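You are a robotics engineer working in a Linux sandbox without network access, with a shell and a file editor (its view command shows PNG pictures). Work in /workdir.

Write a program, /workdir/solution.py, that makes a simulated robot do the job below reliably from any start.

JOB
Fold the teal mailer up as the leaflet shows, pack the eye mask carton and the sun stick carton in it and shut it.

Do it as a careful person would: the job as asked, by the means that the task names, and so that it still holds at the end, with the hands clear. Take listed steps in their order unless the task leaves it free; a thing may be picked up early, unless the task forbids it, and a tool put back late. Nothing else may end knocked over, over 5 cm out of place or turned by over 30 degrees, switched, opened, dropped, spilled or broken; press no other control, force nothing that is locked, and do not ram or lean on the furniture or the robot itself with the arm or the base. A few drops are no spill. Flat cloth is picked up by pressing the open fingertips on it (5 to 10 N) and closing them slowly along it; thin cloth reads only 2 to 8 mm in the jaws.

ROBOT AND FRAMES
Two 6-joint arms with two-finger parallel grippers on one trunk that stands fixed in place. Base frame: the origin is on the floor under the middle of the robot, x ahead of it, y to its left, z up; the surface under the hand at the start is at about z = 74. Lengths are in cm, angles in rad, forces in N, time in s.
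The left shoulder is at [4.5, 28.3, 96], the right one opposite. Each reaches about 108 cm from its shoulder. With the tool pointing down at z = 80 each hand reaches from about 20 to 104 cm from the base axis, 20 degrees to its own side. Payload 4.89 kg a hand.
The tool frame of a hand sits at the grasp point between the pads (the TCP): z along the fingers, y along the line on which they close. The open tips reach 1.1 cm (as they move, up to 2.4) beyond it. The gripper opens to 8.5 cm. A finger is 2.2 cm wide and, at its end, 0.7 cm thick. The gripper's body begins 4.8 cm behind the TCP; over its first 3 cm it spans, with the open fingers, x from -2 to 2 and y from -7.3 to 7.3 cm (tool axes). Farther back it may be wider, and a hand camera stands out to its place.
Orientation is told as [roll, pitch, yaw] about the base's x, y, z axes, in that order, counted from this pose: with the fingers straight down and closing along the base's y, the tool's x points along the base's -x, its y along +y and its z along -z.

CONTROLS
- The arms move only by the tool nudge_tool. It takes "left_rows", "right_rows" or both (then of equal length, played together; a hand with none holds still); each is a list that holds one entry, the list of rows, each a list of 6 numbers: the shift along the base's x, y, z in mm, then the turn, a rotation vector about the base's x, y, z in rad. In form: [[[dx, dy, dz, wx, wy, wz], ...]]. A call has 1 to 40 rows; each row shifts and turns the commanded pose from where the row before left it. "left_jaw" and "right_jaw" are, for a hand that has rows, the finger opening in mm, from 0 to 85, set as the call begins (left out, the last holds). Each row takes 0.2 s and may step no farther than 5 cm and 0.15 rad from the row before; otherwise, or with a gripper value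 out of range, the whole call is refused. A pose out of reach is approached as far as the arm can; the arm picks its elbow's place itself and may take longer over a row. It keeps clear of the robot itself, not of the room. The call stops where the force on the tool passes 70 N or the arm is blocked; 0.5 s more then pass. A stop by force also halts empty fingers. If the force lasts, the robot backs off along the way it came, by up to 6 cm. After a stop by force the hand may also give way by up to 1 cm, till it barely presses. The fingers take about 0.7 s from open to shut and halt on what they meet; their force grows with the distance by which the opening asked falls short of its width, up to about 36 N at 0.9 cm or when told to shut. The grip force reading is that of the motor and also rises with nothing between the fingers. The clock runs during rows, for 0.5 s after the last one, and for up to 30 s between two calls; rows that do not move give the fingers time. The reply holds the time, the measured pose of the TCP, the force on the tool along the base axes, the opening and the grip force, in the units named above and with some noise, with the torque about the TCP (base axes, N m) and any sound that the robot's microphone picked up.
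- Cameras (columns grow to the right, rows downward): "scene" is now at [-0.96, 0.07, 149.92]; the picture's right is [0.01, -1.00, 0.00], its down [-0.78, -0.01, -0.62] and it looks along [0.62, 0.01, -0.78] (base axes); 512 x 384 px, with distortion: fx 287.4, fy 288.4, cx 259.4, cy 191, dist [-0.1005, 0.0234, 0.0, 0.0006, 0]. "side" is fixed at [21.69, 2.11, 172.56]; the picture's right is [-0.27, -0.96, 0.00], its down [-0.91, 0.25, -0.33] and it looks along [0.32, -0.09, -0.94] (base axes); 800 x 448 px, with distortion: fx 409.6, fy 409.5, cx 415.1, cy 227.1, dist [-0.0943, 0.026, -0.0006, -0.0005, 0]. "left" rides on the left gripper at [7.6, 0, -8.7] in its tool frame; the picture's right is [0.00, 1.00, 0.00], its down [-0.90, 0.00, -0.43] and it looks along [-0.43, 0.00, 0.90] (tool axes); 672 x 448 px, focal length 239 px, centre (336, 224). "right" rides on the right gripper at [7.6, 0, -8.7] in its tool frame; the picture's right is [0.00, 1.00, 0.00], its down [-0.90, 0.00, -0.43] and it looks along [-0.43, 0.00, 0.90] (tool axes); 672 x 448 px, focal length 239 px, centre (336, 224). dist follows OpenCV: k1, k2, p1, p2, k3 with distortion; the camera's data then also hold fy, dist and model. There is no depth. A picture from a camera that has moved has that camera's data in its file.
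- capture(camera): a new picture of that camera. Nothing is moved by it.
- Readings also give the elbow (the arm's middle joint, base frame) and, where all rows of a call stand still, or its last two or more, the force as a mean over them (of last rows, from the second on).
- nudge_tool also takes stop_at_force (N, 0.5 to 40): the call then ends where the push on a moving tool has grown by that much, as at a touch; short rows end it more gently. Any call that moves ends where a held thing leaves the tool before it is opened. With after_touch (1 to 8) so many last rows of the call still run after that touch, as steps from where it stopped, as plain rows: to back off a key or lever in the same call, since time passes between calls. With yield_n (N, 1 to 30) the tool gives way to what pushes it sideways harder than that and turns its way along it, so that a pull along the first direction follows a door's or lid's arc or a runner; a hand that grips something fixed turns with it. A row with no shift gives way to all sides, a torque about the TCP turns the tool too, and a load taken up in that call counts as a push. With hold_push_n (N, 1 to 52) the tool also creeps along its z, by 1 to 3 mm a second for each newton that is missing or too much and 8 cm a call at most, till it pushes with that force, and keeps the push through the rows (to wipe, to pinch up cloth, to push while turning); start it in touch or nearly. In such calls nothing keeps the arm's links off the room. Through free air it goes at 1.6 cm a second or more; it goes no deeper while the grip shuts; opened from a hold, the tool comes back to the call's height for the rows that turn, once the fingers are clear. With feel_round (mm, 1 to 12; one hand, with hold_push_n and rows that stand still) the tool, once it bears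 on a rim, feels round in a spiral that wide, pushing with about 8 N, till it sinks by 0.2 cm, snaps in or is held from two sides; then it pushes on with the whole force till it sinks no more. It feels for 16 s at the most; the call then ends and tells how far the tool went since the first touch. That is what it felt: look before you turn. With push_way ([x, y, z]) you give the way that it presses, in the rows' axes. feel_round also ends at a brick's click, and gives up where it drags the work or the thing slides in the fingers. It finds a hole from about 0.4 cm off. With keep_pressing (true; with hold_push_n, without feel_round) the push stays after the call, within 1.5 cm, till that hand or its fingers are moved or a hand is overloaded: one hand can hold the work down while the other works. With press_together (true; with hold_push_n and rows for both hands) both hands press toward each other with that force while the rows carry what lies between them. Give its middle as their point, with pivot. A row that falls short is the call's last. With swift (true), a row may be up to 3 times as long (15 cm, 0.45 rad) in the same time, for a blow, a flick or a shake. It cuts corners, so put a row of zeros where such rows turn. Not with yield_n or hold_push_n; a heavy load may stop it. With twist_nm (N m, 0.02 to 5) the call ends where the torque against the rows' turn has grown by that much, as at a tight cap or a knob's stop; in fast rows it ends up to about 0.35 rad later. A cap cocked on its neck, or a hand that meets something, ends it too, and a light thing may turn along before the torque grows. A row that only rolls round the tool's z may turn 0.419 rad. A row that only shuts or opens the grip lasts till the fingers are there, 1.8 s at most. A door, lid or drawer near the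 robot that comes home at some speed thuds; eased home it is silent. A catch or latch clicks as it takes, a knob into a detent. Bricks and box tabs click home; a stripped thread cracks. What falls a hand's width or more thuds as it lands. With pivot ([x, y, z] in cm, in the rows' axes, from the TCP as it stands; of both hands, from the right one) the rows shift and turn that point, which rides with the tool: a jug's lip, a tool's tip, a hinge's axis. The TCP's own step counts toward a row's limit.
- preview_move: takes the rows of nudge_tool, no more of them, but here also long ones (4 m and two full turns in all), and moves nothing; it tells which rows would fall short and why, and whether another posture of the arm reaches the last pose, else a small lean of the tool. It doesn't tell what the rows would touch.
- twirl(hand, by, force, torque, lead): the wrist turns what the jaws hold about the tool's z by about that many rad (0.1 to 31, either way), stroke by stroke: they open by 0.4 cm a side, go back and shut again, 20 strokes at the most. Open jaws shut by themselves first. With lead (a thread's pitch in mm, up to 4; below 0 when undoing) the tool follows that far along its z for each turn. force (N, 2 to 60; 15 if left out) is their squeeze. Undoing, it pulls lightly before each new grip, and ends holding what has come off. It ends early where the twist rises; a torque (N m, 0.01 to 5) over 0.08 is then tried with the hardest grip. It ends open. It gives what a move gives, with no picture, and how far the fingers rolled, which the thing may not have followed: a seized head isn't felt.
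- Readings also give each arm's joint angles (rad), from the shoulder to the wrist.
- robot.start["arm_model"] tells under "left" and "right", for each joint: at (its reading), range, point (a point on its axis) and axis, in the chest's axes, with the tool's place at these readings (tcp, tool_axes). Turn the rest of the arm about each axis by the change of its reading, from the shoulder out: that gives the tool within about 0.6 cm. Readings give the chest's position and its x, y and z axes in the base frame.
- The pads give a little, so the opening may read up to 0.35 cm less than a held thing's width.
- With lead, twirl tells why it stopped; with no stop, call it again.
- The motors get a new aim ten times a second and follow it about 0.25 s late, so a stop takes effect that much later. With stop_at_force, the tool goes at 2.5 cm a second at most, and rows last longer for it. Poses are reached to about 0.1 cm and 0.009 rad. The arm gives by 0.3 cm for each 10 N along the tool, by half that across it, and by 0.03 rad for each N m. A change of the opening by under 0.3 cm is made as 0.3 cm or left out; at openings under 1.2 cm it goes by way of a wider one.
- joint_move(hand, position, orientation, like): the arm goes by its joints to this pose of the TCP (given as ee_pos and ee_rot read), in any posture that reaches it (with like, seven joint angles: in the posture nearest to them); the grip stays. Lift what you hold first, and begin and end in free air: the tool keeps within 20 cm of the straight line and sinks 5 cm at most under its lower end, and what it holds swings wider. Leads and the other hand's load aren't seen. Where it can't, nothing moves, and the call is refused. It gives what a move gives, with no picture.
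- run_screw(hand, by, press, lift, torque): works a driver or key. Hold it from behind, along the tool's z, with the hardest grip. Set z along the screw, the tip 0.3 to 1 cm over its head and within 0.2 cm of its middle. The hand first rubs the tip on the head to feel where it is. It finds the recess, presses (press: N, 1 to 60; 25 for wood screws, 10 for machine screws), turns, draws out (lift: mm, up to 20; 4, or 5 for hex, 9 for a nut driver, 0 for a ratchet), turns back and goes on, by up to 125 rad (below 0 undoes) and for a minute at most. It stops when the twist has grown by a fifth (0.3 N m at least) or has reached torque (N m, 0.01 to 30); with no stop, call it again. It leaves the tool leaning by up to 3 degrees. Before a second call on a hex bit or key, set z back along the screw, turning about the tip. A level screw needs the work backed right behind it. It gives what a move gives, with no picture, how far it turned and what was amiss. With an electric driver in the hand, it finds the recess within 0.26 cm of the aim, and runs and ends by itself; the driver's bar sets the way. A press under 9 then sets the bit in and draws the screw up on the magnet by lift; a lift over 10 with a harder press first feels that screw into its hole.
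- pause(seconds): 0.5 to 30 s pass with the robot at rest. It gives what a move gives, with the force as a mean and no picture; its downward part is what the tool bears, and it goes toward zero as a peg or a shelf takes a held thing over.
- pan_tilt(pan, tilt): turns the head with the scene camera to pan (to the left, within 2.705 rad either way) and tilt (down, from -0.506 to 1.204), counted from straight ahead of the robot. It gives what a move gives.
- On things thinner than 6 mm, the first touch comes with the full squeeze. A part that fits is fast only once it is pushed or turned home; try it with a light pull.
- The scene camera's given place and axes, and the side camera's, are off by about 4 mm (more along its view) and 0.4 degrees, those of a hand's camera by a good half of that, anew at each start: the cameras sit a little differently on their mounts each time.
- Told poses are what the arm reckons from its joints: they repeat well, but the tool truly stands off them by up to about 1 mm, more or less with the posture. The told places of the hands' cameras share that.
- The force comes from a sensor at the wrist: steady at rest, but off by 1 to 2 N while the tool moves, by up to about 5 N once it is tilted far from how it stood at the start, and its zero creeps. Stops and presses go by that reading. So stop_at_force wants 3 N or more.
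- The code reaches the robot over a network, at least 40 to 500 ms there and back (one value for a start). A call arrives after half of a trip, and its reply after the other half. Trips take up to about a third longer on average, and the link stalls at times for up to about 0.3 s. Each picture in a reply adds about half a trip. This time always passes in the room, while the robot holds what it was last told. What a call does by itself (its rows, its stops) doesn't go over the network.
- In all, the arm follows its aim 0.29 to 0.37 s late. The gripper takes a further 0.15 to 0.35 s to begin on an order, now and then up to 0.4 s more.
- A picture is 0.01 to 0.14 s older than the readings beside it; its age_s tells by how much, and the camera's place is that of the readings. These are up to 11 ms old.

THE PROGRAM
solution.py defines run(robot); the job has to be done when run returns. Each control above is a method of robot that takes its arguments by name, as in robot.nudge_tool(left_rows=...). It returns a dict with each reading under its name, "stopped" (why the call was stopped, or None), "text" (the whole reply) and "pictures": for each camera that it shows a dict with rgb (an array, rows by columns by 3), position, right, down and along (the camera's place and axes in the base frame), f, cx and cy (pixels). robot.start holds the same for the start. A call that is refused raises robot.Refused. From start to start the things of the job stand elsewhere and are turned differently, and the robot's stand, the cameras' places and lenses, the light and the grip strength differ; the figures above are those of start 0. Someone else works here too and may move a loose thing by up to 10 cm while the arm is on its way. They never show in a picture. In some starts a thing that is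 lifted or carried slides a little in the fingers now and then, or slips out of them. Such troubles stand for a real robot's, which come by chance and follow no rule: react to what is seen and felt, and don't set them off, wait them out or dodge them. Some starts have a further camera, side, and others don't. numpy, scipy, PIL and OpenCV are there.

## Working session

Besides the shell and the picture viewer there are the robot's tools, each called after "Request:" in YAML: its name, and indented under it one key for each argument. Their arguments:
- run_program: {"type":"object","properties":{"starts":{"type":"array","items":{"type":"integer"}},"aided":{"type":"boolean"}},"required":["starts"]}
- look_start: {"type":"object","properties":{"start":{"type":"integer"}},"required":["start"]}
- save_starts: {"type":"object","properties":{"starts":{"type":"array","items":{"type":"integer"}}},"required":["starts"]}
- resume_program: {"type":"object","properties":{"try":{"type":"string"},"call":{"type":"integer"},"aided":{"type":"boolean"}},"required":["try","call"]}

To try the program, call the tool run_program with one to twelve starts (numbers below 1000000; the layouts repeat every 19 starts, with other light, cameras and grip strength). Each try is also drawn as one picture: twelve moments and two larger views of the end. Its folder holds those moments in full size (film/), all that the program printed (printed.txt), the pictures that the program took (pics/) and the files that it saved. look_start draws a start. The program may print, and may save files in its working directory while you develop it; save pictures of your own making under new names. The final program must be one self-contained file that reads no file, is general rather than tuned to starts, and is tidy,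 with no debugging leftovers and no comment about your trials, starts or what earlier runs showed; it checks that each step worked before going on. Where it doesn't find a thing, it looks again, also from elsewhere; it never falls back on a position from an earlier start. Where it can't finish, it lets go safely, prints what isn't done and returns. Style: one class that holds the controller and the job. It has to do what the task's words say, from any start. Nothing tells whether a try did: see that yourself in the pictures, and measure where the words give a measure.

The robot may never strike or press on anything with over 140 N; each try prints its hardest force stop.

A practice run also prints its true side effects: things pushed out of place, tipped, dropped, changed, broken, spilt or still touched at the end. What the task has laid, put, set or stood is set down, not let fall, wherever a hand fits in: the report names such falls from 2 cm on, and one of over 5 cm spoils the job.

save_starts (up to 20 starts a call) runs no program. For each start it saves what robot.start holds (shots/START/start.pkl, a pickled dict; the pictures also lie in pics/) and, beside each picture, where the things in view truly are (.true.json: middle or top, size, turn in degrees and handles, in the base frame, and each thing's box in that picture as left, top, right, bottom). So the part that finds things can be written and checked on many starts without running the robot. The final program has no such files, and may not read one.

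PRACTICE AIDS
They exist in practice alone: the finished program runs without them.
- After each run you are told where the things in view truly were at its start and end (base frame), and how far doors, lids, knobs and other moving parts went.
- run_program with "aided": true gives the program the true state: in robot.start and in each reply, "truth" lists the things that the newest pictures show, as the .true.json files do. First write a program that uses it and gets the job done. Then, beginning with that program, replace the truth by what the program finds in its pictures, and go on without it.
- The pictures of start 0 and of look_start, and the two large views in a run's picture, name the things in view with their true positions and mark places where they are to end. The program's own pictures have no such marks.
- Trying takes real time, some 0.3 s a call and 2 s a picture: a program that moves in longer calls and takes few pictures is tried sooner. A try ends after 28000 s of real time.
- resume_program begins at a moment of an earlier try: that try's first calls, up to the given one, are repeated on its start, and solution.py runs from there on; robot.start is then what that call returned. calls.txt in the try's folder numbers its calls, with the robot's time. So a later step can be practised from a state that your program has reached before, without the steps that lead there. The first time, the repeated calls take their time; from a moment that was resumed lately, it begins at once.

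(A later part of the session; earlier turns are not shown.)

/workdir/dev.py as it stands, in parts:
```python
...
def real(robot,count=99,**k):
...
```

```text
truly, parts that move: teal mailer right inner wall turns from 90 (shut) to 0 (open) degrees: -0 at the start, -0 to 108.2 on the way, 91.8 at the end; teal mailer right wall top turns from 90 (shut) to 0 (open) degrees: -0 at the start, -0 to 98.9 on the way, 87.5 at the end; teal mailer right back ear turns from 90 (shut) to 0 (open) degrees: 0 at the start, -8.1 to 149.9 on the way, 89.4 at the end; teal mailer right outer wall turns from 90 (shut) to 0 (open) degrees: -0 at the start, -0 to 90.4 on the way, 89.5 at the end; teal mailer right lid wing turns from 90 (shut) to 0 (open) degrees: 0 at the start, 0 to 163.6 on the way, 96.4 at the end; teal mailer left inner wall turns from 90 (shut) to 0 (open) degrees: -0 at the start, -0.2 to 108.8 on the way, 84.4 at the end; teal mailer left wall top turns from 90 (shut) to 0 (open) degrees: -0 at the start, -0.8 to 99 on the way, 94.8 at the end; teal mailer right front ear turns from 90 (shut) to 0 (open) degrees: -0 at the start, -9.1 to 146.3 on the way, 89.4 at the end
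The mailer is folded, packed and shut.

start 129: the program ran to its end; ended at 595 s after 240 calls; force stops 0; side effects: none; picture: runs/051_start129/film.png
truly, at the start (base frame, cm): teal mailer middle [69.0, -10.8, 74.1], turned -95.0 degrees; eye mask carton middle [69.5, 27.0, 74.9], turned -154.0 degrees; teal mailer inside top [69.4, -10.8, 74.3], turned -95.0 degrees; sun stick carton middle [75.8, -37.8, 74.9], turned -8.0 degrees; teal mailer right inner wall middle [67.2, -29.5, 74.1], turned to -0.0 degrees (shut 90.0, open 0.0); teal mailer right wall top middle [67.5, -26.3, 74.1], turned to -0.0 degrees (shut 90.0, open 0.0); teal mailer right front ear middle [60.3, -21.1, 74.1], turned to -0.0 degrees (shut 90.0, open 0.0); teal mailer right outer wall middle [67.8, -23.0, 74.1], turned to -0.0 degrees (shut 90.0, open 0.0); teal mailer left front ear middle [62.3, 1.0, 74.1], turned to -0.0 degrees (shut 90.0, open 0.0); teal mailer left inner wall middle [70.7, 7.9, 74.1], turned to -0.0 degrees (shut 90.0, open 0.0); teal mailer left wall top middle [70.4, 4.8, 74.1], turned to -0.0 degrees (shut 90.0, open 0.0); teal mailer right back ear middle [75.6, -22.5, 74.1], turned to 0.0 degrees (shut 90.0, open 0.0); teal mailer left outer wall middle [70.1, 1.5, 74.1], turned to -0.0 degrees (shut 90.0, open 0.0); teal mailer front wall middle [61.2, -10.0, 74.1], turned to 0.0 degrees (shut 90.0, open 0.0); teal mailer right lid wing middle [83.5, -22.5, 74.1], turned to 0.0 degrees (shut 90.0, open 0.0); teal mailer left back ear middle [77.7, -0.4, 74.1], turned to 0.0 degrees (shut 90.0, open 0.0)
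truly, at the end (base frame, cm): teal mailer middle [62.0, -0.3, 74.1], turned -91.0 degrees; eye mask carton middle [62.0, -0.2, 75.2], turned 89.0 degrees; teal mailer inside top [62.4, -0.3, 74.3], turned -91.0 degrees; sun stick carton middle [61.9, -0.3, 77.0], turned 89.0 degrees; teal mailer left wall top middle [62.1, 8.7, 80.0], turned to 93.1 degrees (shut 90.0, open 0.0); teal mailer right wall top middle [61.8, -9.4, 80.1], turned to 87.0 degrees (shut 90.0, open 0.0); teal mailer left lid wing middle [62.3, 7.6, 77.7], turned to 97.1 degrees (shut 90.0, open 0.0); teal mailer left outer wall middle [62.1, 9.0, 77.1], turned to 89.5 degrees (shut 90.0, open 0.0); teal mailer left back ear middle [64.8, 8.6, 76.9], turned to 89.4 degrees (shut 90.0, open 0.0); teal mailer left inner wall middle [62.1, 8.3, 77.1], turned to 86.2 degrees (shut 90.0, open 0.0); teal mailer right back ear middle [64.6, -9.4, 76.9], turned to 89.4 degrees (shut 90.0, open 0.0); teal mailer right lid wing middle [62.0, -8.3, 77.7], turned to 96.6 degrees (shut 90.0, open 0.0); teal mailer left front ear middle [59.3, 8.7, 77.0], turned to 89.4 degrees (shut 90.0, open 0.0); teal mailer right outer wall middle [61.8, -9.7, 77.1], turned to 89.5 degrees (shut 90.0, open 0.0); teal mailer right inner wall middle [61.9, -9.0, 77.2], turned to 92.3 degrees (shut 90.0, open 0.0); teal mailer lid middle [62.0, -0.3, 79.8], turned to 91.5 degrees (shut 90.0, open 0.0)
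truly, parts that move: teal mailer right inner wall turns from 90 (shut) to 0 (open) degrees: -0 at the start, -0 to 108.3 on the way, 92.3 at the end; teal mailer right wall top turns from 90 (shut) to 0 (open) degrees: -0 at the start, -0 to 98.5 on the way, 87 at the end; teal mailer right front ear turns from 90 (shut) to 0 (open) degrees: -0 at the start, -7.7 to 147.4 on the way, 89.4 at the end; teal mailer right outer wall turns from 90 (shut) to 0 (open) degrees: -0 at the start, -0 to 90.3 on the way, 89.5 at the end; teal mailer left front ear turns from 90 (shut) to 0 (open) degrees: -0 at the start, -7.7 to 147.1 on the way, 89.4 at the end; teal mailer left inner wall turns from 90 (shut) to 0 (open) degrees: -0 at the start, -0.3 to 108.7 on the way, 86.2 at the end; teal mailer left wall top turns from 90 (shut) to 0 (open) degrees: -0 at the start, -0.8 to 99 on the way, 93.1 at the end; teal mailer right back ear turns from 90 (shut) to 0 (open) degrees: 0 at the start, -8.3 to 148.1 on the way, 89.4 at the end
The mailer is folded, packed and shut.

start 130: the program ran to its end; ended at 536 s after 267 calls; force stops 0; side effects: none; picture: runs/051_start130/film.png
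truly, at the start (base frame, cm): teal mailer middle [72.7, -27.8, 74.1], turned -26.0 degrees; eye mask carton middle [71.6, 14.6, 74.9], turned 73.0 degrees; teal mailer inside top [72.9, -27.4, 74.3], turned -26.0 degrees; sun stick carton middle [64.9, -45.6, 74.9], turned 39.0 degrees; teal mailer left front ear middle [59.3, -29.8, 74.1], turned to -0.0 degrees (shut 90.0, open 0.0); teal mailer left inner wall middle [55.8, -19.5, 74.1], turned to -0.0 degrees (shut 90.0, open 0.0); teal mailer left wall top middle [58.7, -20.9, 74.1], turned to -0.0 degrees (shut 90.0, open 0.0); teal mailer left outer wall middle [61.7, -22.4, 74.1], turned to -0.0 degrees (shut 90.0, open 0.0); teal mailer front wall middle [69.3, -34.8, 74.1], turned to 0.0 degrees (shut 90.0, open 0.0); teal mailer left lid wing middle [70.2, -9.3, 74.1], turned to 0.0 degrees (shut 90.0, open 0.0); teal mailer left back ear middle [66.1, -16.0, 74.1], turned to 0.0 degrees (shut 90.0, open 0.0); teal mailer right front ear middle [79.3, -39.6, 74.1], turned to -0.0 degrees (shut 90.0, open 0.0)
truly, at the end (base frame, cm): teal mailer middle [62.0, 0.0, 74.1], turned -91.0 degrees; eye mask carton middle [61.5, -0.6, 75.2], turned 89.0 degrees; teal mailer inside top [62.4, 0.0, 74.3], turned -91.0 degrees; sun stick carton middle [61.9, 0.4, 77.0], turned 89.0 degrees; teal mailer left wall top middle [62.2, 9.1, 80.1], turned to 88.1 degrees (shut 90.0, open 0.0); teal mailer right wall top middle [61.8, -9.0, 80.1], turned to 87.8 degrees (shut 90.0, open 0.0); teal mailer left lid wing middle [62.3, 8.0, 77.7], turned to 96.6 degrees (shut 90.0, open 0.0); teal mailer left outer wall middle [62.2, 9.4, 77.1], turned to 89.5 degrees (shut 90.0, open 0.0); teal mailer left back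 ear middle [64.9, 9.0, 76.9], turned to 89.4 degrees (shut 90.0, open 0.0); teal mailer left inner wall middle [62.2, 8.7, 77.2], turned to 91.2 degrees (shut 90.0, open 0.0); teal mailer right back ear middle [64.5, -9.0, 76.9], turned to 89.4 degrees (shut 90.0, open 0.0); teal mailer right lid wing middle [62.0, -7.9, 77.7], turned to 96.4 degrees (shut 90.0, open 0.0); teal mailer left front ear middle [59.4, 9.1, 77.0], turned to 89.4 degrees (shut 90.0, open 0.0); teal mailer right outer wall middle [61.8, -9.3, 77.1], turned to 89.5 degrees (shut 90.0, open 0.0); teal mailer right inner wall middle [61.8, -8.6, 77.2], turned to 91.5 degrees (shut 90.0, open 0.0); teal mailer lid middle [62.0, 0.0, 79.8], turned to 91.5 degrees (shut 90.0, open 0.0)
truly, parts that move: teal mailer left front ear turns from 90 (shut) to 0 (open) degrees: -0 at the start, -8.2 to 147.8 on the way, 89.4 at the end; teal mailer left inner wall turns from 90 (shut) to 0 (open) degrees: -0 at the start, -0.3 to 108.4 on the way, 91.2 at the end; teal mailer left wall top turns from 90 (shut) to 0 (open) degrees: -0 at the start, -0.8 to 98.9 on the way, 88.1 at the end; teal mailer left outer wall turns from 90 (shut) to 0 (open) degrees: -0 at the start, -0.1 to 90 on the way, 89.5 at the end; teal mailer front wall turns from 90 (shut) to 0 (open) degrees: 0 at the start, 0 to 138.8 on the way, 89.1 at the end; teal mailer left lid wing turns from 90 (shut) to 0 (open) degrees: 0 at the start, 0 to 163.3 on the way, 96.6 at the end; teal mailer left back ear turns from 90 (shut) to 0 (open) degrees: 0 at the start, -7.4 to 146.9 on the way, 89.4 at the end; teal mailer right front ear turns from 90 (shut) to 0 (open) degrees: -0 at the start, -8.2 to 148 on the way, 89.4 at the end
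The mailer is folded, packed and shut.

start 131: the program ran to its end; ended at 586 s after 251 calls; force stops 0; side effects: none; picture: runs/051_start131/film.png
truly, at the start (base frame, cm): teal mailer middle [69.3, -3.1, 74.1], turned -104.0 degrees; eye mask carton middle [71.0, 24.7, 74.9], turned -160.0 degrees; teal mailer inside top [69.7, -3.2, 74.3], turned -104.0 degrees; sun stick carton middle [73.3, -31.8, 74.9], turned -47.0 degrees; teal mailer right inner wall middle [64.7, -21.3, 74.1], turned to -0.0 degrees (shut 90.0, open 0.0); teal mailer left front ear middle [64.6, 9.6, 74.1], turned to -0.0 degrees (shut 90.0, open 0.0); teal mailer right wall top middle [65.5, -18.2, 74.1], turned to -0.0 degrees (shut 90.0, open 0.0); teal mailer left inner wall middle [74.0, 15.1, 74.1], turned to -0.0 degrees (shut 90.0, open 0.0); teal mailer right front ear middle [59.1, -11.9, 74.1], turned to -0.0 degrees (shut 90.0, open 0.0); teal mailer left wall top middle [73.2, 12.0, 74.1], turned to -0.0 degrees (shut 90.0, open 0.0); teal mailer right outer wall middle [66.3, -15.0, 74.1], turned to -0.0 degrees (shut 90.0, open 0.0); teal mailer left outer wall middle [72.4, 8.9, 74.1], turned to -0.0 degrees (shut 90.0, open 0.0); teal mailer front wall middle [61.7, -1.1, 74.1], turned to 0.0 degrees (shut 90.0, open 0.0); teal mailer right back ear middle [74.0, -15.7, 74.1], turned to 0.0 degrees (shut 90.0, open 0.0); teal mailer left back ear middle [79.5, 5.8, 74.1], turned to 0.0 degrees (shut 90.0, open 0.0); pink rugby ball middle [87.5, 32.0, 79.6], turned 93.0 degrees
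truly, at the end (base frame, cm): teal mailer middle [62.0, -0.3, 74.1], turned -91.0 degrees; eye mask carton middle [61.9, -0.2, 75.2], turned 89.0 degrees; teal mailer inside top [62.4, -0.3, 74.3], turned -91.0 degrees; sun stick carton middle [61.9, -0.4, 77.0], turned -91.0 degrees; teal mailer left wall top middle [62.2, 8.7, 80.0], turned to 94.9 degrees (shut 90.0, open 0.0); teal mailer right wall top middle [61.8, -9.3, 80.1], turned to 86.6 degrees (shut 90.0, open 0.0); teal mailer left lid wing middle [62.3, 7.6, 77.7], turned to 98.5 degrees (shut 90.0, open 0.0); teal mailer left outer wall middle [62.2, 9.0, 77.1], turned to 89.6 degrees (shut 90.0, open 0.0); teal mailer left back ear middle [64.9, 8.6, 76.9], turned to 89.4 degrees (shut 90.0, open 0.0); teal mailer left inner wall middle [62.2, 8.3, 77.1], turned to 84.4 degrees (shut 90.0, open 0.0); teal mailer right back ear middle [64.5, -9.4, 76.9], turned to 89.4 degrees (shut 90.0, open 0.0); teal mailer left front ear middle [59.4, 8.8, 77.0], turned to 89.4 degrees (shut 90.0, open 0.0); teal mailer right lid wing middle [62.0, -8.2, 77.7], turned to 97.0 degrees (shut 90.0, open 0.0); teal mailer right outer wall middle [61.8, -9.7, 77.1], turned to 89.5 degrees (shut 90.0, open 0.0); teal mailer right inner wall middle [61.8, -8.9, 77.2], turned to 92.7 degrees (shut 90.0, open 0.0); teal mailer lid middle [62.0, -0.3, 79.8], turned to 91.5 degrees (shut 90.0, open 0.0)
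truly, parts that move: teal mailer right inner wall turns from 90 (shut) to 0 (open) degrees: -0 at the start, -0 to 108.9 on the way, 92.7 at the end; teal mailer left front ear turns from 90 (shut) to 0 (open) degrees: -0 at the start, -8.7 to 149.1 on the way, 89.4 at the end; teal mailer right wall top turns from 90 (shut) to 0 (open) degrees: -0 at the start, -0 to 98.6 on the way, 86.6 at the end; teal mailer left inner wall turns from 90 (shut) to 0 (open) degrees: -0 at the start, -0.2 to 107.3 on the way, 84.4 at the end; teal mailer right front ear turns from 90 (shut) to 0 (open) degrees: -0 at the start, -8.7 to 146.9 on the way, 89.4 at the end; teal mailer left wall top turns from 90 (shut) to 0 (open) degrees: -0 at the start, -0.7 to 99 on the way, 94.9 at the end; teal mailer right outer wall turns from 90 (shut) to 0 (open) degrees: -0 at the start, -0 to 90.4 on the way, 89.5 at the end; teal mailer left outer wall turns from 90 (shut) to 0 (open) degrees: -0 at the start, -0 to 90.4 on the way, 89.6 at the end
The mailer is folded, packed and shut.

start 132: the program ran to its end; ended at 570 s after 259 calls; force stops 1, the hardest at 70 N; side effects: none; picture: runs/051_start132/film.png
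truly, at the start (base frame, cm): teal mailer middle [62.7, -9.4, 74.1], turned -131.0 degrees; eye mask carton middle [61.3, 14.1, 74.9], turned -65.0 degrees; teal mailer inside top [63.0, -9.6, 74.3], turned -131.0 degrees; sun stick carton middle [64.2, -38.2, 74.9], turned -22.0 degrees; teal mailer right lid wing middle [67.4, -27.4, 74.1], turned to 0.0 degrees (shut 90.0, open 0.0); teal mailer right back ear middle [61.1, -22.8, 74.1], turned to 0.0 degrees (shut 90.0, open 0.0); teal mailer right inner wall middle [50.2, -23.4, 74.1], turned to -0.0 degrees (shut 90.0, open 0.0); teal mailer right wall top middle [52.3, -21.0, 74.1], turned to -0.0 degrees (shut 90.0, open 0.0); teal mailer right outer wall middle [54.5, -18.6, 74.1], turned to -0.0 degrees (shut 90.0, open 0.0); teal mailer lid middle [74.3, -19.7, 74.1], turned to -0.0 degrees (shut 90.0, open 0.0); teal mailer back wall middle [68.5, -14.6, 74.1], turned to -0.0 degrees (shut 90.0, open 0.0); teal mailer tuck flap middle [79.8, -24.5, 74.1], turned to -0.0 degrees (shut 90.0, open 0.0); teal mailer left front ear middle [64.3, 4.1, 74.1], turned to -0.0 degrees (shut 90.0, open 0.0); teal mailer right front ear middle [49.5, -12.6, 74.1], turned to -0.0 degrees (shut 90.0, open 0.0); teal mailer front wall middle [56.8, -4.2, 74.1], turned to 0.0 degrees (shut 90.0, open 0.0); teal mailer left outer wall middle [70.8, -0.2, 74.1], turned to -0.0 degrees (shut 90.0, open 0.0)
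truly, at the end (base frame, cm): teal mailer middle [57.6, -0.5, 74.1], turned -92.0 degrees; eye mask carton middle [57.0, -1.0, 75.2], turned -93.0 degrees; teal mailer inside top [58.0, -0.5, 74.3], turned -92.0 degrees; sun stick carton middle [57.5, -0.2, 77.0], turned 88.0 degrees; teal mailer left wall top middle [57.9, 8.5, 80.0], turned to 94.9 degrees (shut 90.0, open 0.0); teal mailer right wall top middle [57.2, -9.5, 80.1], turned to 86.9 degrees (shut 90.0, open 0.0); teal mailer left lid wing middle [58.0, 7.4, 77.7], turned to 97.0 degrees (shut 90.0, open 0.0); teal mailer left outer wall middle [57.9, 8.8, 77.1], turned to 89.6 degrees (shut 90.0, open 0.0); teal mailer left back ear middle [60.6, 8.4, 76.9], turned to 89.4 degrees (shut 90.0, open 0.0); teal mailer left inner wall middle [57.9, 8.1, 77.1], turned to 84.4 degrees (shut 90.0, open 0.0); teal mailer right back ear middle [59.9, -9.6, 76.9], turned to 89.4 degrees (shut 90.0, open 0.0); teal mailer left front ear middle [55.1, 8.6, 77.0], turned to 89.4 degrees (shut 90.0, open 0.0); teal mailer right lid wing middle [57.4, -8.5, 77.7], turned to 97.2 degrees (shut 90.0, open 0.0); teal mailer right outer wall middle [57.2, -9.9, 77.1], turned to 89.5 degrees (shut 90.0, open 0.0); teal mailer right inner wall middle [57.3, -9.2, 77.2], turned to 92.4 degrees (shut 90.0, open 0.0); teal mailer lid middle [57.6, -0.5, 79.8], turned to 91.5 degrees (shut 90.0, open 0.0)
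truly, parts that move: teal mailer right lid wing turns from 90 (shut) to 0 (open) degrees: 0 at the start, 0 to 164.2 on the way, 97.2 at the end; teal mailer right back ear turns from 90 (shut) to 0 (open) degrees: 0 at the start, -6.7 to 146.4 on the way, 89.4 at the end; teal mailer right inner wall turns from 90 (shut) to 0 (open) degrees: -0 at the start, -0 to 109.1 on the way, 92.4 at the end; teal mailer right wall top turns from 90 (shut) to 0 (open) degrees: -0 at the start, -0 to 97.2 on the way, 86.9 at the end; teal mailer right outer wall turns from 90 (shut) to 0 (open) degrees: -0 at the start, -0 to 90.4 on the way, 89.5 at the end; teal mailer lid turns from 90 (shut) to 0 (open) degrees: -0 at the start, -34.8 to 91.5 on the way, 91.5 at the end; teal mailer back wall turns from 90 (shut) to 0 (open) degrees: -0 at the start, -0 to 139.3 on the way, 91.3 at the end; teal mailer tuck flap turns from 90 (shut) to 0 (open) degrees: -0 at the start, -0 to 104.7 on the way, 88 at the end
Looking again, as the robot stopped in row 4 (left hand): the force on the tool passed its limit at 70 N (the readings are from after the stop); the commanded pose is now the measured one.
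The mailer is folded, packed and shut.

start 133: the program ran to its end; ended at 583 s after 263 calls; force stops 0; side effects: none; picture: runs/051_start133/film.png
truly, at the start (base frame, cm): teal mailer middle [68.3, 2.4, 74.1], turned 125.0 degrees; eye mask carton middle [48.5, 26.8, 74.9], turned -162.0 degrees; teal mailer inside top [68.0, 2.2, 74.3], turned 125.0 degrees; sun stick carton middle [52.5, -31.4, 74.9], turned -165.0 degrees; pink rugby ball middle [72.5, 37.0, 79.6], turned 93.0 degrees; teal mailer left lid wing middle [61.6, -15.0, 74.1], turned to 0.0 degrees (shut 90.0, open 0.0); teal mailer left back ear middle [68.5, -11.1, 74.1], turned to 0.0 degrees (shut 90.0, open 0.0); teal mailer right front ear middle [68.2, 15.9, 74.1], turned to -0.0 degrees (shut 90.0, open 0.0); teal mailer right inner wall middle [57.5, 17.7, 74.1], turned to -0.0 degrees (shut 90.0, open 0.0); teal mailer right wall top middle [59.4, 15.1, 74.1], turned to -0.0 degrees (shut 90.0, open 0.0); teal mailer left inner wall middle [79.2, -12.9, 74.1], turned to -0.0 degrees (shut 90.0, open 0.0); teal mailer left wall top middle [77.3, -10.3, 74.1], turned to -0.0 degrees (shut 90.0, open 0.0); teal mailer right outer wall middle [61.2, 12.5, 74.1], turned to -0.0 degrees (shut 90.0, open 0.0); teal mailer lid middle [55.6, -6.6, 74.1], turned to -0.0 degrees (shut 90.0, open 0.0); teal mailer left outer wall middle [75.4, -7.7, 74.1], turned to -0.0 degrees (shut 90.0, open 0.0); teal mailer tuck flap middle [49.7, -10.8, 74.1], turned to -0.0 degrees (shut 90.0, open 0.0)
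truly, at the end (base frame, cm): teal mailer middle [48.0, 0.2, 74.1], turned -91.0 degrees; eye mask carton middle [47.7, 1.1, 75.2], turned 90.0 degrees; teal mailer inside top [48.4, 0.2, 74.3], turned -91.0 degrees; sun stick carton middle [47.8, 0.3, 77.0], turned -90.0 degrees; teal mailer left wall top middle [48.1, 9.2, 80.1], turned to 87.7 degrees (shut 90.0, open 0.0); teal mailer right wall top middle [47.8, -8.8, 80.1], turned to 88.1 degrees (shut 90.0, open 0.0); teal mailer left lid wing middle [48.3, 8.1, 77.7], turned to 96.5 degrees (shut 90.0, open 0.0); teal mailer left outer wall middle [48.1, 9.5, 77.1], turned to 89.5 degrees (shut 90.0, open 0.0); teal mailer left back ear middle [50.8, 9.1, 76.9], turned to 89.4 degrees (shut 90.0, open 0.0); teal mailer left inner wall middle [48.1, 8.8, 77.2], turned to 91.6 degrees (shut 90.0, open 0.0); teal mailer right back ear middle [50.5, -8.9, 76.9], turned to 89.4 degrees (shut 90.0, open 0.0); teal mailer right lid wing middle [47.9, -7.8, 77.7], turned to 96.5 degrees (shut 90.0, open 0.0); teal mailer right outer wall middle [47.8, -9.2, 77.1], turned to 89.5 degrees (shut 90.0, open 0.0); teal mailer left front ear middle [45.3, 9.3, 77.0], turned to 89.4 degrees (shut 90.0, open 0.0); teal mailer right inner wall middle [47.8, -8.4, 77.2], turned to 91.2 degrees (shut 90.0, open 0.0); teal mailer lid middle [48.0, 0.2, 79.8], turned to 91.5 degrees (shut 90.0, open 0.0)
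truly, parts that move: teal mailer left lid wing turns from 90 (shut) to 0 (open) degrees: 0 at the start, 0 to 164 on the way, 96.5 at the end; teal mailer left back ear turns from 90 (shut) to 0 (open) degrees: 0 at the start, -7.8 to 143.9 on the way, 89.4 at the end; teal mailer right front ear turns from 90 (shut) to 0 (open) degrees: -0 at the start, -6.7 to 150.3 on the way, 89.4 at the end; teal mailer right inner wall turns from 90 (shut) to 0 (open) degrees: -0 at the start, -0 to 108.6 on the way, 91.2 at the end; teal mailer right wall top turns from 90 (shut) to 0 (open) degrees: -0 at the start, -0 to 98.4 on the way, 88.1 at the end; teal mailer left inner wall turns from 90 (shut) to 0 (open) degrees: -0 at the start, -0.3 to 108.6 on the way, 91.6 at the end; teal mailer left wall top turns from 90 (shut) to 0 (open) degrees: -0 at the start, -0.9 to 99 on the way, 87.7 at the end; teal mailer right outer wall turns from 90 (shut) to 0 (open) degrees: -0 at the start, -0 to 90.4 on the way, 89.5 at the end
The mailer is folded, packed and shut.

start 134: the program ran to its end; ended at 573 s after 272 calls; force stops 1, the hardest at 70 N; side effects: none; picture: runs/051_start134/film.png
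truly, at the start (base frame, cm): teal mailer middle [71.2, 5.0, 74.1], turned -137.0 degrees; eye mask carton middle [59.2, 28.2, 74.9], turned -80.0 degrees; teal mailer inside top [71.5, 4.7, 74.3], turned -137.0 degrees; sun stick carton middle [77.7, -28.8, 74.9], turned 35.0 degrees; teal mailer front wall middle [65.9, 10.7, 74.1], turned to 0.0 degrees (shut 90.0, open 0.0); teal mailer left front ear middle [74.1, 18.2, 74.1], turned to -0.0 degrees (shut 90.0, open 0.0); teal mailer right lid wing middle [74.4, -13.4, 74.1], turned to 0.0 degrees (shut 90.0, open 0.0); teal mailer right front ear middle [57.9, 3.0, 74.1], turned to -0.0 degrees (shut 90.0, open 0.0); teal mailer right back ear middle [68.4, -8.2, 74.1], turned to 0.0 degrees (shut 90.0, open 0.0); teal mailer right inner wall middle [57.6, -7.9, 74.1], turned to -0.0 degrees (shut 90.0, open 0.0); teal mailer right wall top middle [59.9, -5.7, 74.1], turned to -0.0 degrees (shut 90.0, open 0.0); teal mailer right outer wall middle [62.3, -3.4, 74.1], turned to -0.0 degrees (shut 90.0, open 0.0); teal mailer left outer wall middle [80.2, 13.4, 74.1], turned to -0.0 degrees (shut 90.0, open 0.0); teal mailer left wall top middle [82.6, 15.7, 74.1], turned to -0.0 degrees (shut 90.0, open 0.0); teal mailer lid middle [81.9, -6.3, 74.1], turned to -0.0 degrees (shut 90.0, open 0.0); teal mailer back wall middle [76.6, -0.7, 74.1], turned to -0.0 degrees (shut 90.0, open 0.0)
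truly, at the end (base frame, cm): teal mailer middle [58.0, 0.2, 74.1], turned -92.0 degrees; eye mask carton middle [57.9, -0.1, 75.2], turned -92.0 degrees; teal mailer inside top [58.4, 0.2, 74.3], turned -92.0 degrees; sun stick carton middle [57.9, 0.2, 77.0], turned 88.0 degrees; teal mailer left wall top middle [58.3, 9.2, 80.1], turned to 87.5 degrees (shut 90.0, open 0.0); teal mailer right wall top middle [57.8, -8.8, 80.1], turned to 85.3 degrees (shut 90.0, open 0.0); teal mailer left lid wing middle [58.4, 8.1, 77.7], turned to 96.5 degrees (shut 90.0, open 0.0); teal mailer left outer wall middle [58.3, 9.5, 77.1], turned to 89.5 degrees (shut 90.0, open 0.0); teal mailer left back ear middle [61.0, 9.1, 76.9], turned to 89.4 degrees (shut 90.0, open 0.0); teal mailer left inner wall middle [58.3, 8.8, 77.2], turned to 91.8 degrees (shut 90.0, open 0.0); teal mailer right back ear middle [60.5, -8.9, 76.9], turned to 89.4 degrees (shut 90.0, open 0.0); teal mailer right lid wing middle [57.9, -7.8, 77.7], turned to 96.3 degrees (shut 90.0, open 0.0); teal mailer left front ear middle [55.5, 9.3, 77.0], turned to 89.4 degrees (shut 90.0, open 0.0); teal mailer right outer wall middle [57.7, -9.2, 77.1], turned to 89.5 degrees (shut 90.0, open 0.0); teal mailer right inner wall middle [57.8, -8.5, 77.2], turned to 94.0 degrees (shut 90.0, open 0.0); teal mailer lid middle [58.1, 0.2, 79.8], turned to 91.5 degrees (shut 90.0, open 0.0)
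truly, parts that move: teal mailer front wall turns from 90 (shut) to 0 (open) degrees: 0 at the start, 0 to 138.4 on the way, 89.1 at the end; teal mailer left front ear turns from 90 (shut) to 0 (open) degrees: -0 at the start, -7.4 to 142.4 on the way, 89.4 at the end; teal mailer right lid wing turns from 90 (shut) to 0 (open) degrees: 0 at the start, 0 to 164.3 on the way, 96.3 at the end; teal mailer right front ear turns from 90 (shut) to 0 (open) degrees: -0 at the start, -7.4 to 150.3 on the way, 89.4 at the end; teal mailer right back ear turns from 90 (shut) to 0 (open) degrees: 0 at the start, -7.6 to 149.2 on the way, 89.4 at the end; teal mailer right inner wall turns from 90 (shut) to 0 (open) degrees: -0 at the start, -0 to 108.1 on the way, 94 at the end; teal mailer right wall top turns from 90 (shut) to 0 (open) degrees: -0 at the start, -0 to 98.8 on the way, 85.3 at the end; teal mailer right outer wall turns from 90 (shut) to 0 (open) degrees: -0 at the start, -0 to 90.4 on the way, 89.5 at the end
Looking again, as the robot stopped in row 30 (right hand): the force on the tool passed its limit at 70 N (the readings are from after the stop); the commanded pose is now the measured one.
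The mailer is folded, packed and shut.

start 135: the program ran to its end; ended at 548 s after 240 calls; force stops 0; side effects: none; picture: runs/051_start135/film.png
truly, at the start (base frame, cm): teal mailer middle [58.1, -1.4, 74.1], turned -44.0 degrees; eye mask carton middle [54.2, 27.3, 74.9], turned 145.0 degrees; teal mailer inside top [58.4, -1.1, 74.3], turned -44.0 degrees; sun stick carton middle [62.9, -26.7, 74.9], turned -152.0 degrees; pink rugby ball middle [77.5, 37.0, 79.6], turned 93.0 degrees; teal mailer right front ear middle [60.8, -14.7, 74.1], turned to -0.0 degrees (shut 90.0, open 0.0); teal mailer right inner wall middle [71.6, -14.5, 74.1], turned to -0.0 degrees (shut 90.0, open 0.0); teal mailer right wall top middle [69.3, -12.2, 74.1], turned to -0.0 degrees (shut 90.0, open 0.0); teal mailer left lid wing middle [61.5, 16.9, 74.1], turned to 0.0 degrees (shut 90.0, open 0.0); teal mailer right outer wall middle [67.0, -10.0, 74.1], turned to -0.0 degrees (shut 90.0, open 0.0); teal mailer tuck flap middle [74.0, 15.0, 74.1], turned to -0.0 degrees (shut 90.0, open 0.0); teal mailer front wall middle [52.7, -7.0, 74.1], turned to 0.0 degrees (shut 90.0, open 0.0); teal mailer left back ear middle [55.5, 11.8, 74.1], turned to 0.0 degrees (shut 90.0, open 0.0); teal mailer lid middle [68.9, 9.8, 74.1], turned to -0.0 degrees (shut 90.0, open 0.0); teal mailer right back ear middle [71.5, -3.6, 74.1], turned to 0.0 degrees (shut 90.0, open 0.0); teal mailer back wall middle [63.6, 4.2, 74.1], turned to -0.0 degrees (shut 90.0, open 0.0)
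truly, at the end (base frame, cm): teal mailer middle [52.8, 0.0, 74.1], turned -91.0 degrees; eye mask carton middle [52.5, 0.3, 75.2], turned 89.0 degrees; teal mailer inside top [53.2, 0.0, 74.3], turned -91.0 degrees; sun stick carton middle [52.6, 0.2, 77.0], turned -91.0 degrees; teal mailer left wall top middle [53.0, 9.1, 80.0], turned to 91.6 degrees (shut 90.0, open 0.0); teal mailer right wall top middle [52.6, -9.0, 80.1], turned to 87.5 degrees (shut 90.0, open 0.0); teal mailer left lid wing middle [53.1, 7.9, 77.7], turned to 99.0 degrees (shut 90.0, open 0.0); teal mailer left outer wall middle [53.0, 9.4, 77.1], turned to 89.5 degrees (shut 90.0, open 0.0); teal mailer left back ear middle [55.7, 9.0, 76.9], turned to 89.4 degrees (shut 90.0, open 0.0); teal mailer left inner wall middle [53.0, 8.7, 77.2], turned to 87.7 degrees (shut 90.0, open 0.0); teal mailer right back ear middle [55.3, -9.0, 76.9], turned to 89.4 degrees (shut 90.0, open 0.0); teal mailer left front ear middle [50.1, 9.1, 77.0], turned to 89.4 degrees (shut 90.0, open 0.0); teal mailer right lid wing middle [52.8, -7.9, 77.7], turned to 97.6 degrees (shut 90.0, open 0.0); teal mailer right outer wall middle [52.6, -9.3, 77.1], turned to 89.5 degrees (shut 90.0, open 0.0); teal mailer right inner wall middle [52.6, -8.6, 77.2], turned to 91.8 degrees (shut 90.0, open 0.0); teal mailer lid middle [52.8, 0.0, 79.8], turned to 91.5 degrees (shut 90.0, open 0.0)
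truly, parts that move: teal mailer right front ear turns from 90 (shut) to 0 (open) degrees: -0 at the start, -6.7 to 149.8 on the way, 89.4 at the end; teal mailer right inner wall turns from 90 (shut) to 0 (open) degrees: -0 at the start, -0 to 107.6 on the way, 91.8 at the end; teal mailer right wall top turns from 90 (shut) to 0 (open) degrees: -0 at the start, -0 to 98.7 on the way, 87.5 at the end; teal mailer left lid wing turns from 90 (shut) to 0 (open) degrees: 0 at the start, 0 to 167.4 on the way, 99 at the end; teal mailer right outer wall turns from 90 (shut) to 0 (open) degrees: -0 at the start, -0 to 90.4 on the way, 89.5 at the end; teal mailer tuck flap turns from 90 (shut) to 0 (open) degrees: -0 at the start, -0 to 102.5 on the way, 88 at the end; teal mailer front wall turns from 90 (shut) to 0 (open) degrees: 0 at the start, 0 to 138.1 on the way, 89.1 at the end; teal mailer left back ear turns from 90 (shut) to 0 (open) degrees: 0 at the start, -6.9 to 145.7 on the way, 89.4 at the end
The mailer is folded, packed and shut.

start 136: the program ran to its end; ended at 504 s after 240 calls; force stops 0; side effects: none; picture: runs/051_start136/film.png
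truly, at the start (base frame, cm): teal mailer middle [53.3, -21.0, 74.1], turned -67.0 degrees; eye mask carton middle [51.3, 33.3, 74.9], turned -8.0 degrees; teal mailer inside top [53.7, -20.8, 74.3], turned -67.0 degrees; sun stick carton middle [45.8, -44.2, 74.9], turned 111.0 degrees; teal mailer right inner wall middle [60.6, -38.3, 74.1], turned to -0.0 degrees (shut 90.0, open 0.0); teal mailer right wall top middle [59.3, -35.3, 74.1], turned to -0.0 degrees (shut 90.0, open 0.0); teal mailer right front ear middle [50.5, -34.2, 74.1], turned to -0.0 degrees (shut 90.0, open 0.0); teal mailer right outer wall middle [58.1, -32.3, 74.1], turned to -0.0 degrees (shut 90.0, open 0.0); teal mailer right back ear middle [64.7, -28.2, 74.1], turned to 0.0 degrees (shut 90.0, open 0.0); teal mailer front wall middle [46.1, -24.0, 74.1], turned to 0.0 degrees (shut 90.0, open 0.0); teal mailer left inner wall middle [46.0, -3.7, 74.1], turned to -0.0 degrees (shut 90.0, open 0.0); teal mailer left lid wing middle [63.6, -5.4, 74.1], turned to 0.0 degrees (shut 90.0, open 0.0); teal mailer left back ear middle [56.1, -7.7, 74.1], turned to 0.0 degrees (shut 90.0, open 0.0); teal mailer left wall top middle [47.3, -6.6, 74.1], turned to -0.0 degrees (shut 90.0, open 0.0); pink rugby ball middle [72.5, 32.0, 79.6], turned 93.0 degrees; teal mailer right lid wing middle [71.6, -24.5, 74.1], turned to 0.0 degrees (shut 90.0, open 0.0)
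truly, at the end (base frame, cm): teal mailer middle [48.1, 0.0, 74.1], turned -90.0 degrees; eye mask carton middle [48.1, 0.2, 75.2], turned -89.0 degrees; teal mailer inside top [48.5, 0.0, 74.3], turned -90.0 degrees; sun stick carton middle [48.0, 0.3, 77.0], turned 90.0 degrees; teal mailer left wall top middle [48.2, 9.1, 80.1], turned to 88.0 degrees (shut 90.0, open 0.0); teal mailer right wall top middle [48.1, -9.0, 80.1], turned to 87.0 degrees (shut 90.0, open 0.0); teal mailer left lid wing middle [48.3, 7.9, 77.7], turned to 97.9 degrees (shut 90.0, open 0.0); teal mailer left outer wall middle [48.2, 9.4, 77.1], turned to 89.5 degrees (shut 90.0, open 0.0); teal mailer left back ear middle [50.9, 9.0, 76.9], turned to 89.4 degrees (shut 90.0, open 0.0); teal mailer left inner wall middle [48.2, 8.7, 77.2], turned to 91.2 degrees (shut 90.0, open 0.0); teal mailer right back ear middle [50.8, -9.0, 76.9], turned to 89.4 degrees (shut 90.0, open 0.0); teal mailer right lid wing middle [48.2, -7.9, 77.7], turned to 96.9 degrees (shut 90.0, open 0.0); teal mailer right outer wall middle [48.1, -9.3, 77.1], turned to 89.5 degrees (shut 90.0, open 0.0); teal mailer left front ear middle [45.3, 9.1, 77.0], turned to 89.4 degrees (shut 90.0, open 0.0); teal mailer right inner wall middle [48.1, -8.6, 77.2], turned to 92.3 degrees (shut 90.0, open 0.0); teal mailer lid middle [48.1, 0.0, 79.8], turned to 91.5 degrees (shut 90.0, open 0.0)
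truly, parts that move: teal mailer right inner wall turns from 90 (shut) to 0 (open) degrees: -0 at the start, -0 to 108.2 on the way, 92.3 at the end; teal mailer right wall top turns from 90 (shut) to 0 (open) degrees: -0 at the start, -0 to 98.7 on the way, 87 at the end; teal mailer right front ear turns from 90 (shut) to 0 (open) degrees: -0 at the start, -8.2 to 150.8 on the way, 89.4 at the end; teal mailer right outer wall turns from 90 (shut) to 0 (open) degrees: -0 at the start, -0 to 90.4 on the way, 89.5 at the end; teal mailer right back ear turns from 90 (shut) to 0 (open) degrees: 0 at the start, -8 to 147.9 on the way, 89.4 at the end; teal mailer front wall turns from 90 (shut) to 0 (open) degrees: 0 at the start, 0 to 138.8 on the way, 89.1 at the end; teal mailer left inner wall turns from 90 (shut) to 0 (open) degrees: -0 at the start, -0.3 to 108.5 on the way, 91.2 at the end; teal mailer left lid wing turns from 90 (shut) to 0 (open) degrees: 0 at the start, 0 to 165.8 on the way, 97.9 at the end
The mailer is folded, packed and shut.

start 137: the program ran to its end; ended at 494 s after 240 calls; force stops 0; side effects: none; picture: runs/051_start137/film.png
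truly, at the start (base frame, cm): teal mailer middle [65.5, 7.4, 74.1], turned -172.0 degrees; eye mask carton middle [60.9, 43.0, 74.9], turned 121.0 degrees; teal mailer inside top [65.5, 7.0, 74.3], turned -172.0 degrees; sun stick carton middle [60.9, -28.6, 74.9], turned 55.0 degrees; pink rugby ball middle [82.5, 42.0, 79.6], turned 93.0 degrees; teal mailer right lid wing middle [57.3, -9.4, 74.1], turned to 0.0 degrees (shut 90.0, open 0.0); teal mailer right back ear middle [55.5, -1.8, 74.1], turned to 0.0 degrees (shut 90.0, open 0.0); teal mailer lid middle [67.6, -8.0, 74.1], turned to -0.0 degrees (shut 90.0, open 0.0); teal mailer tuck flap middle [68.6, -15.3, 74.1], turned to -0.0 degrees (shut 90.0, open 0.0); teal mailer back wall middle [66.5, -0.4, 74.1], turned to -0.0 degrees (shut 90.0, open 0.0); teal mailer right outer wall middle [53.3, 5.7, 74.1], turned to -0.0 degrees (shut 90.0, open 0.0); teal mailer right wall top middle [50.0, 5.2, 74.1], turned to -0.0 degrees (shut 90.0, open 0.0); teal mailer right inner wall middle [46.8, 4.8, 74.1], turned to -0.0 degrees (shut 90.0, open 0.0); teal mailer front wall middle [64.4, 15.1, 74.1], turned to 0.0 degrees (shut 90.0, open 0.0); teal mailer left lid wing middle [77.8, -6.6, 74.1], turned to 0.0 degrees (shut 90.0, open 0.0); teal mailer right front ear middle [53.4, 13.5, 74.1], turned to -0.0 degrees (shut 90.0, open 0.0)
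truly, at the end (base frame, cm): teal mailer middle [58.0, -0.1, 74.1], turned -90.0 degrees; eye mask carton middle [57.8, -0.2, 75.2], turned 89.0 degrees; teal mailer inside top [58.4, -0.1, 74.3], turned -90.0 degrees; sun stick carton middle [58.0, 0.0, 77.0], turned 90.0 degrees; teal mailer left wall top middle [58.1, 8.9, 80.1], turned to 90.3 degrees (shut 90.0, open 0.0); teal mailer right wall top middle [58.0, -9.1, 80.1], turned to 87.6 degrees (shut 90.0, open 0.0); teal mailer left lid wing middle [58.2, 7.8, 77.7], turned to 98.3 degrees (shut 90.0, open 0.0); teal mailer left outer wall middle [58.1, 9.2, 77.1], turned to 89.5 degrees (shut 90.0, open 0.0); teal mailer left back ear middle [60.8, 8.9, 76.9], turned to 89.4 degrees (shut 90.0, open 0.0); teal mailer left inner wall middle [58.1, 8.5, 77.2], turned to 89.0 degrees (shut 90.0, open 0.0); teal mailer right back ear middle [60.7, -9.2, 76.9], turned to 89.4 degrees (shut 90.0, open 0.0); teal mailer right lid wing middle [58.1, -8.1, 77.7], turned to 96.9 degrees (shut 90.0, open 0.0); teal mailer left front ear middle [55.3, 8.9, 77.0], turned to 89.4 degrees (shut 90.0, open 0.0); teal mailer right outer wall middle [58.0, -9.5, 77.1], turned to 89.5 degrees (shut 90.0, open 0.0); teal mailer right inner wall middle [58.0, -8.8, 77.2], turned to 91.7 degrees (shut 90.0, open 0.0); teal mailer lid middle [58.1, -0.1, 79.8], turned to 91.5 degrees (shut 90.0, open 0.0)
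truly, parts that move: teal mailer right lid wing turns from 90 (shut) to 0 (open) degrees: 0 at the start, 0 to 163.9 on the way, 96.9 at the end; teal mailer right back ear turns from 90 (shut) to 0 (open) degrees: 0 at the start, -8.6 to 149.5 on the way, 89.4 at the end; teal mailer lid turns from 90 (shut) to 0 (open) degrees: -0 at the start, -35.9 to 91.5 on the way, 91.5 at the end; teal mailer tuck flap turns from 90 (shut) to 0 (open) degrees: -0 at the start, -0 to 103.5 on the way, 88 at the end; teal mailer back wall turns from 90 (shut) to 0 (open) degrees: -0 at the start, -0 to 140.3 on the way, 91.3 at the end; teal mailer right outer wall turns from 90 (shut) to 0 (open) degrees: -0 at the start, -0 to 90.4 on the way, 89.5 at the end; teal mailer right wall top turns from 90 (shut) to 0 (open) degrees: -0 at the start, -0 to 98.9 on the way, 87.6 at the end; teal mailer right inner wall turns from 90 (shut) to 0 (open) degrees: -0 at the start, -0 to 106.5 on the way, 91.7 at the end
The mailer is folded, packed and shut.
```

```bash
cd /workdir; for s in 126 132 134 135; do echo "$s: $(awk '{printf "%s", ($4=="capture")?"C":(($4=="pause")?"p":".")}' runs/051_start$s/calls.txt)"; done; head -3 runs/051_start126/calls.txt; grep -h -B3 -A1 "force on the tool" runs/04[4-9]*/log.txt | grep "==\|STOP" | cut -c1-110
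```

```text
126: .pCC.CC......pCC.CC......pCC.CC......pCC.....p....pCC.......pCC...p......p....pCC....p...p....pCC....p...p........pCC...............................pCC..........................pCC........p............p...........pCC.C...C.C....pCC.C...C.C....pCC...p....p...p..pCC
132: .pCC.C...C....C.CC......pCC.CC......pCC.....p....pCC......pCC...p......p....pCC....p...p....pCC....p...p........pCC............................pCC..........................pCC........p............p...........pCC.C...C.C....pCC.C...C.C....pCC...p....p...p..pCC
134: .pCC.CC.......pCC.CC......pCC.CC......pCC.....p....pCC...p......p....pCC....p...p....pCC....p...p........pCC.............................pCC..........................pCC........p............p...........pCC.C...C..pCC.pCC.C...C.C....pCC.C.C.C...C.C....pCC...p....p...p..pCC
135: .pCC.CC.......pCC.CC......pCC.....p....pCC...p......p....pCC....p...p....pCC....p...p........pCC............................pCC..........................pCC........p............p...........pCC.C...C.C....pCC.C...C.C....pCC...p....p...p..pCC
1 2.8 s nudge_tool
2 4.0 s pause
3 4.1 s capture
   call 70 STOP stopped in row 1 (left hand): the held thing left the tool; the commanded pose is now the meas
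[75 t131] == 1 raise the back wall Fmax 12 4
   call 88 STOP stopped in row 1 (left hand): the force on the tool passed its limit at 70 N (the readings are
[88 t181] == 2 crease the front and back walls Fmax 31 10
   call 211 STOP stopped in row 3 (left hand): the force on the tool passed its limit at 73 N (the readings ar
[211 t466] == 7 pack the eye mask carton Fmax 5 1
   call 47 STOP stopped in row 1 (left hand): the held thing left the tool; the commanded pose is now the meas
[52 t89] == 1 raise the back wall Fmax 15 3
   call 55 STOP stopped in row 4 (left hand): the force on the tool passed its limit at 70 N (the readings are
```

```bash
cd /workdir
cat > solution.py <<'E'
import sys; sys.path.insert(0,'/workdir')
import dev
def run(robot): dev.real(robot,count=3)
E
sed -n 6,18p runs/051_start134/calls.txt | tr '\n' ';'; sed -n 6,18p runs/050_start115/calls.txt | tr '\n' ';'; ls runs/051_start134/film
```

```text
6 10.3 s capture;7 10.6 s capture;8 11.8 s nudge_tool;9 13.2 s nudge_tool;10 15.0 s nudge_tool;11 21.6 s nudge_tool;12 23.9 s nudge_tool;13 26.4 s nudge_tool;14 28.2 s nudge_tool;15 29.3 s pause;16 29.5 s capture;17 29.8 s capture;18 35.3 s nudge_tool;6 10.7 s capture;7 10.8 s capture;8 12.0 s nudge_tool;9 13.4 s nudge_tool;10 15.1 s nudge_tool;11 23.1 s nudge_tool;12 24.6 s nudge_tool;13 26.8 s nudge_tool;14 27.8 s pause;15 27.9 s capture;16 28.1 s capture;17 30.5 s nudge_tool;18 30.6 s capture;00_0s.png
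01_35s.png
02_59s.png
03_88s.png
04_125s.png
05_169s.png
06_205s.png
07_256s.png
08_321s.png
09_407s.png
10_481s.png
11_573s.png
```

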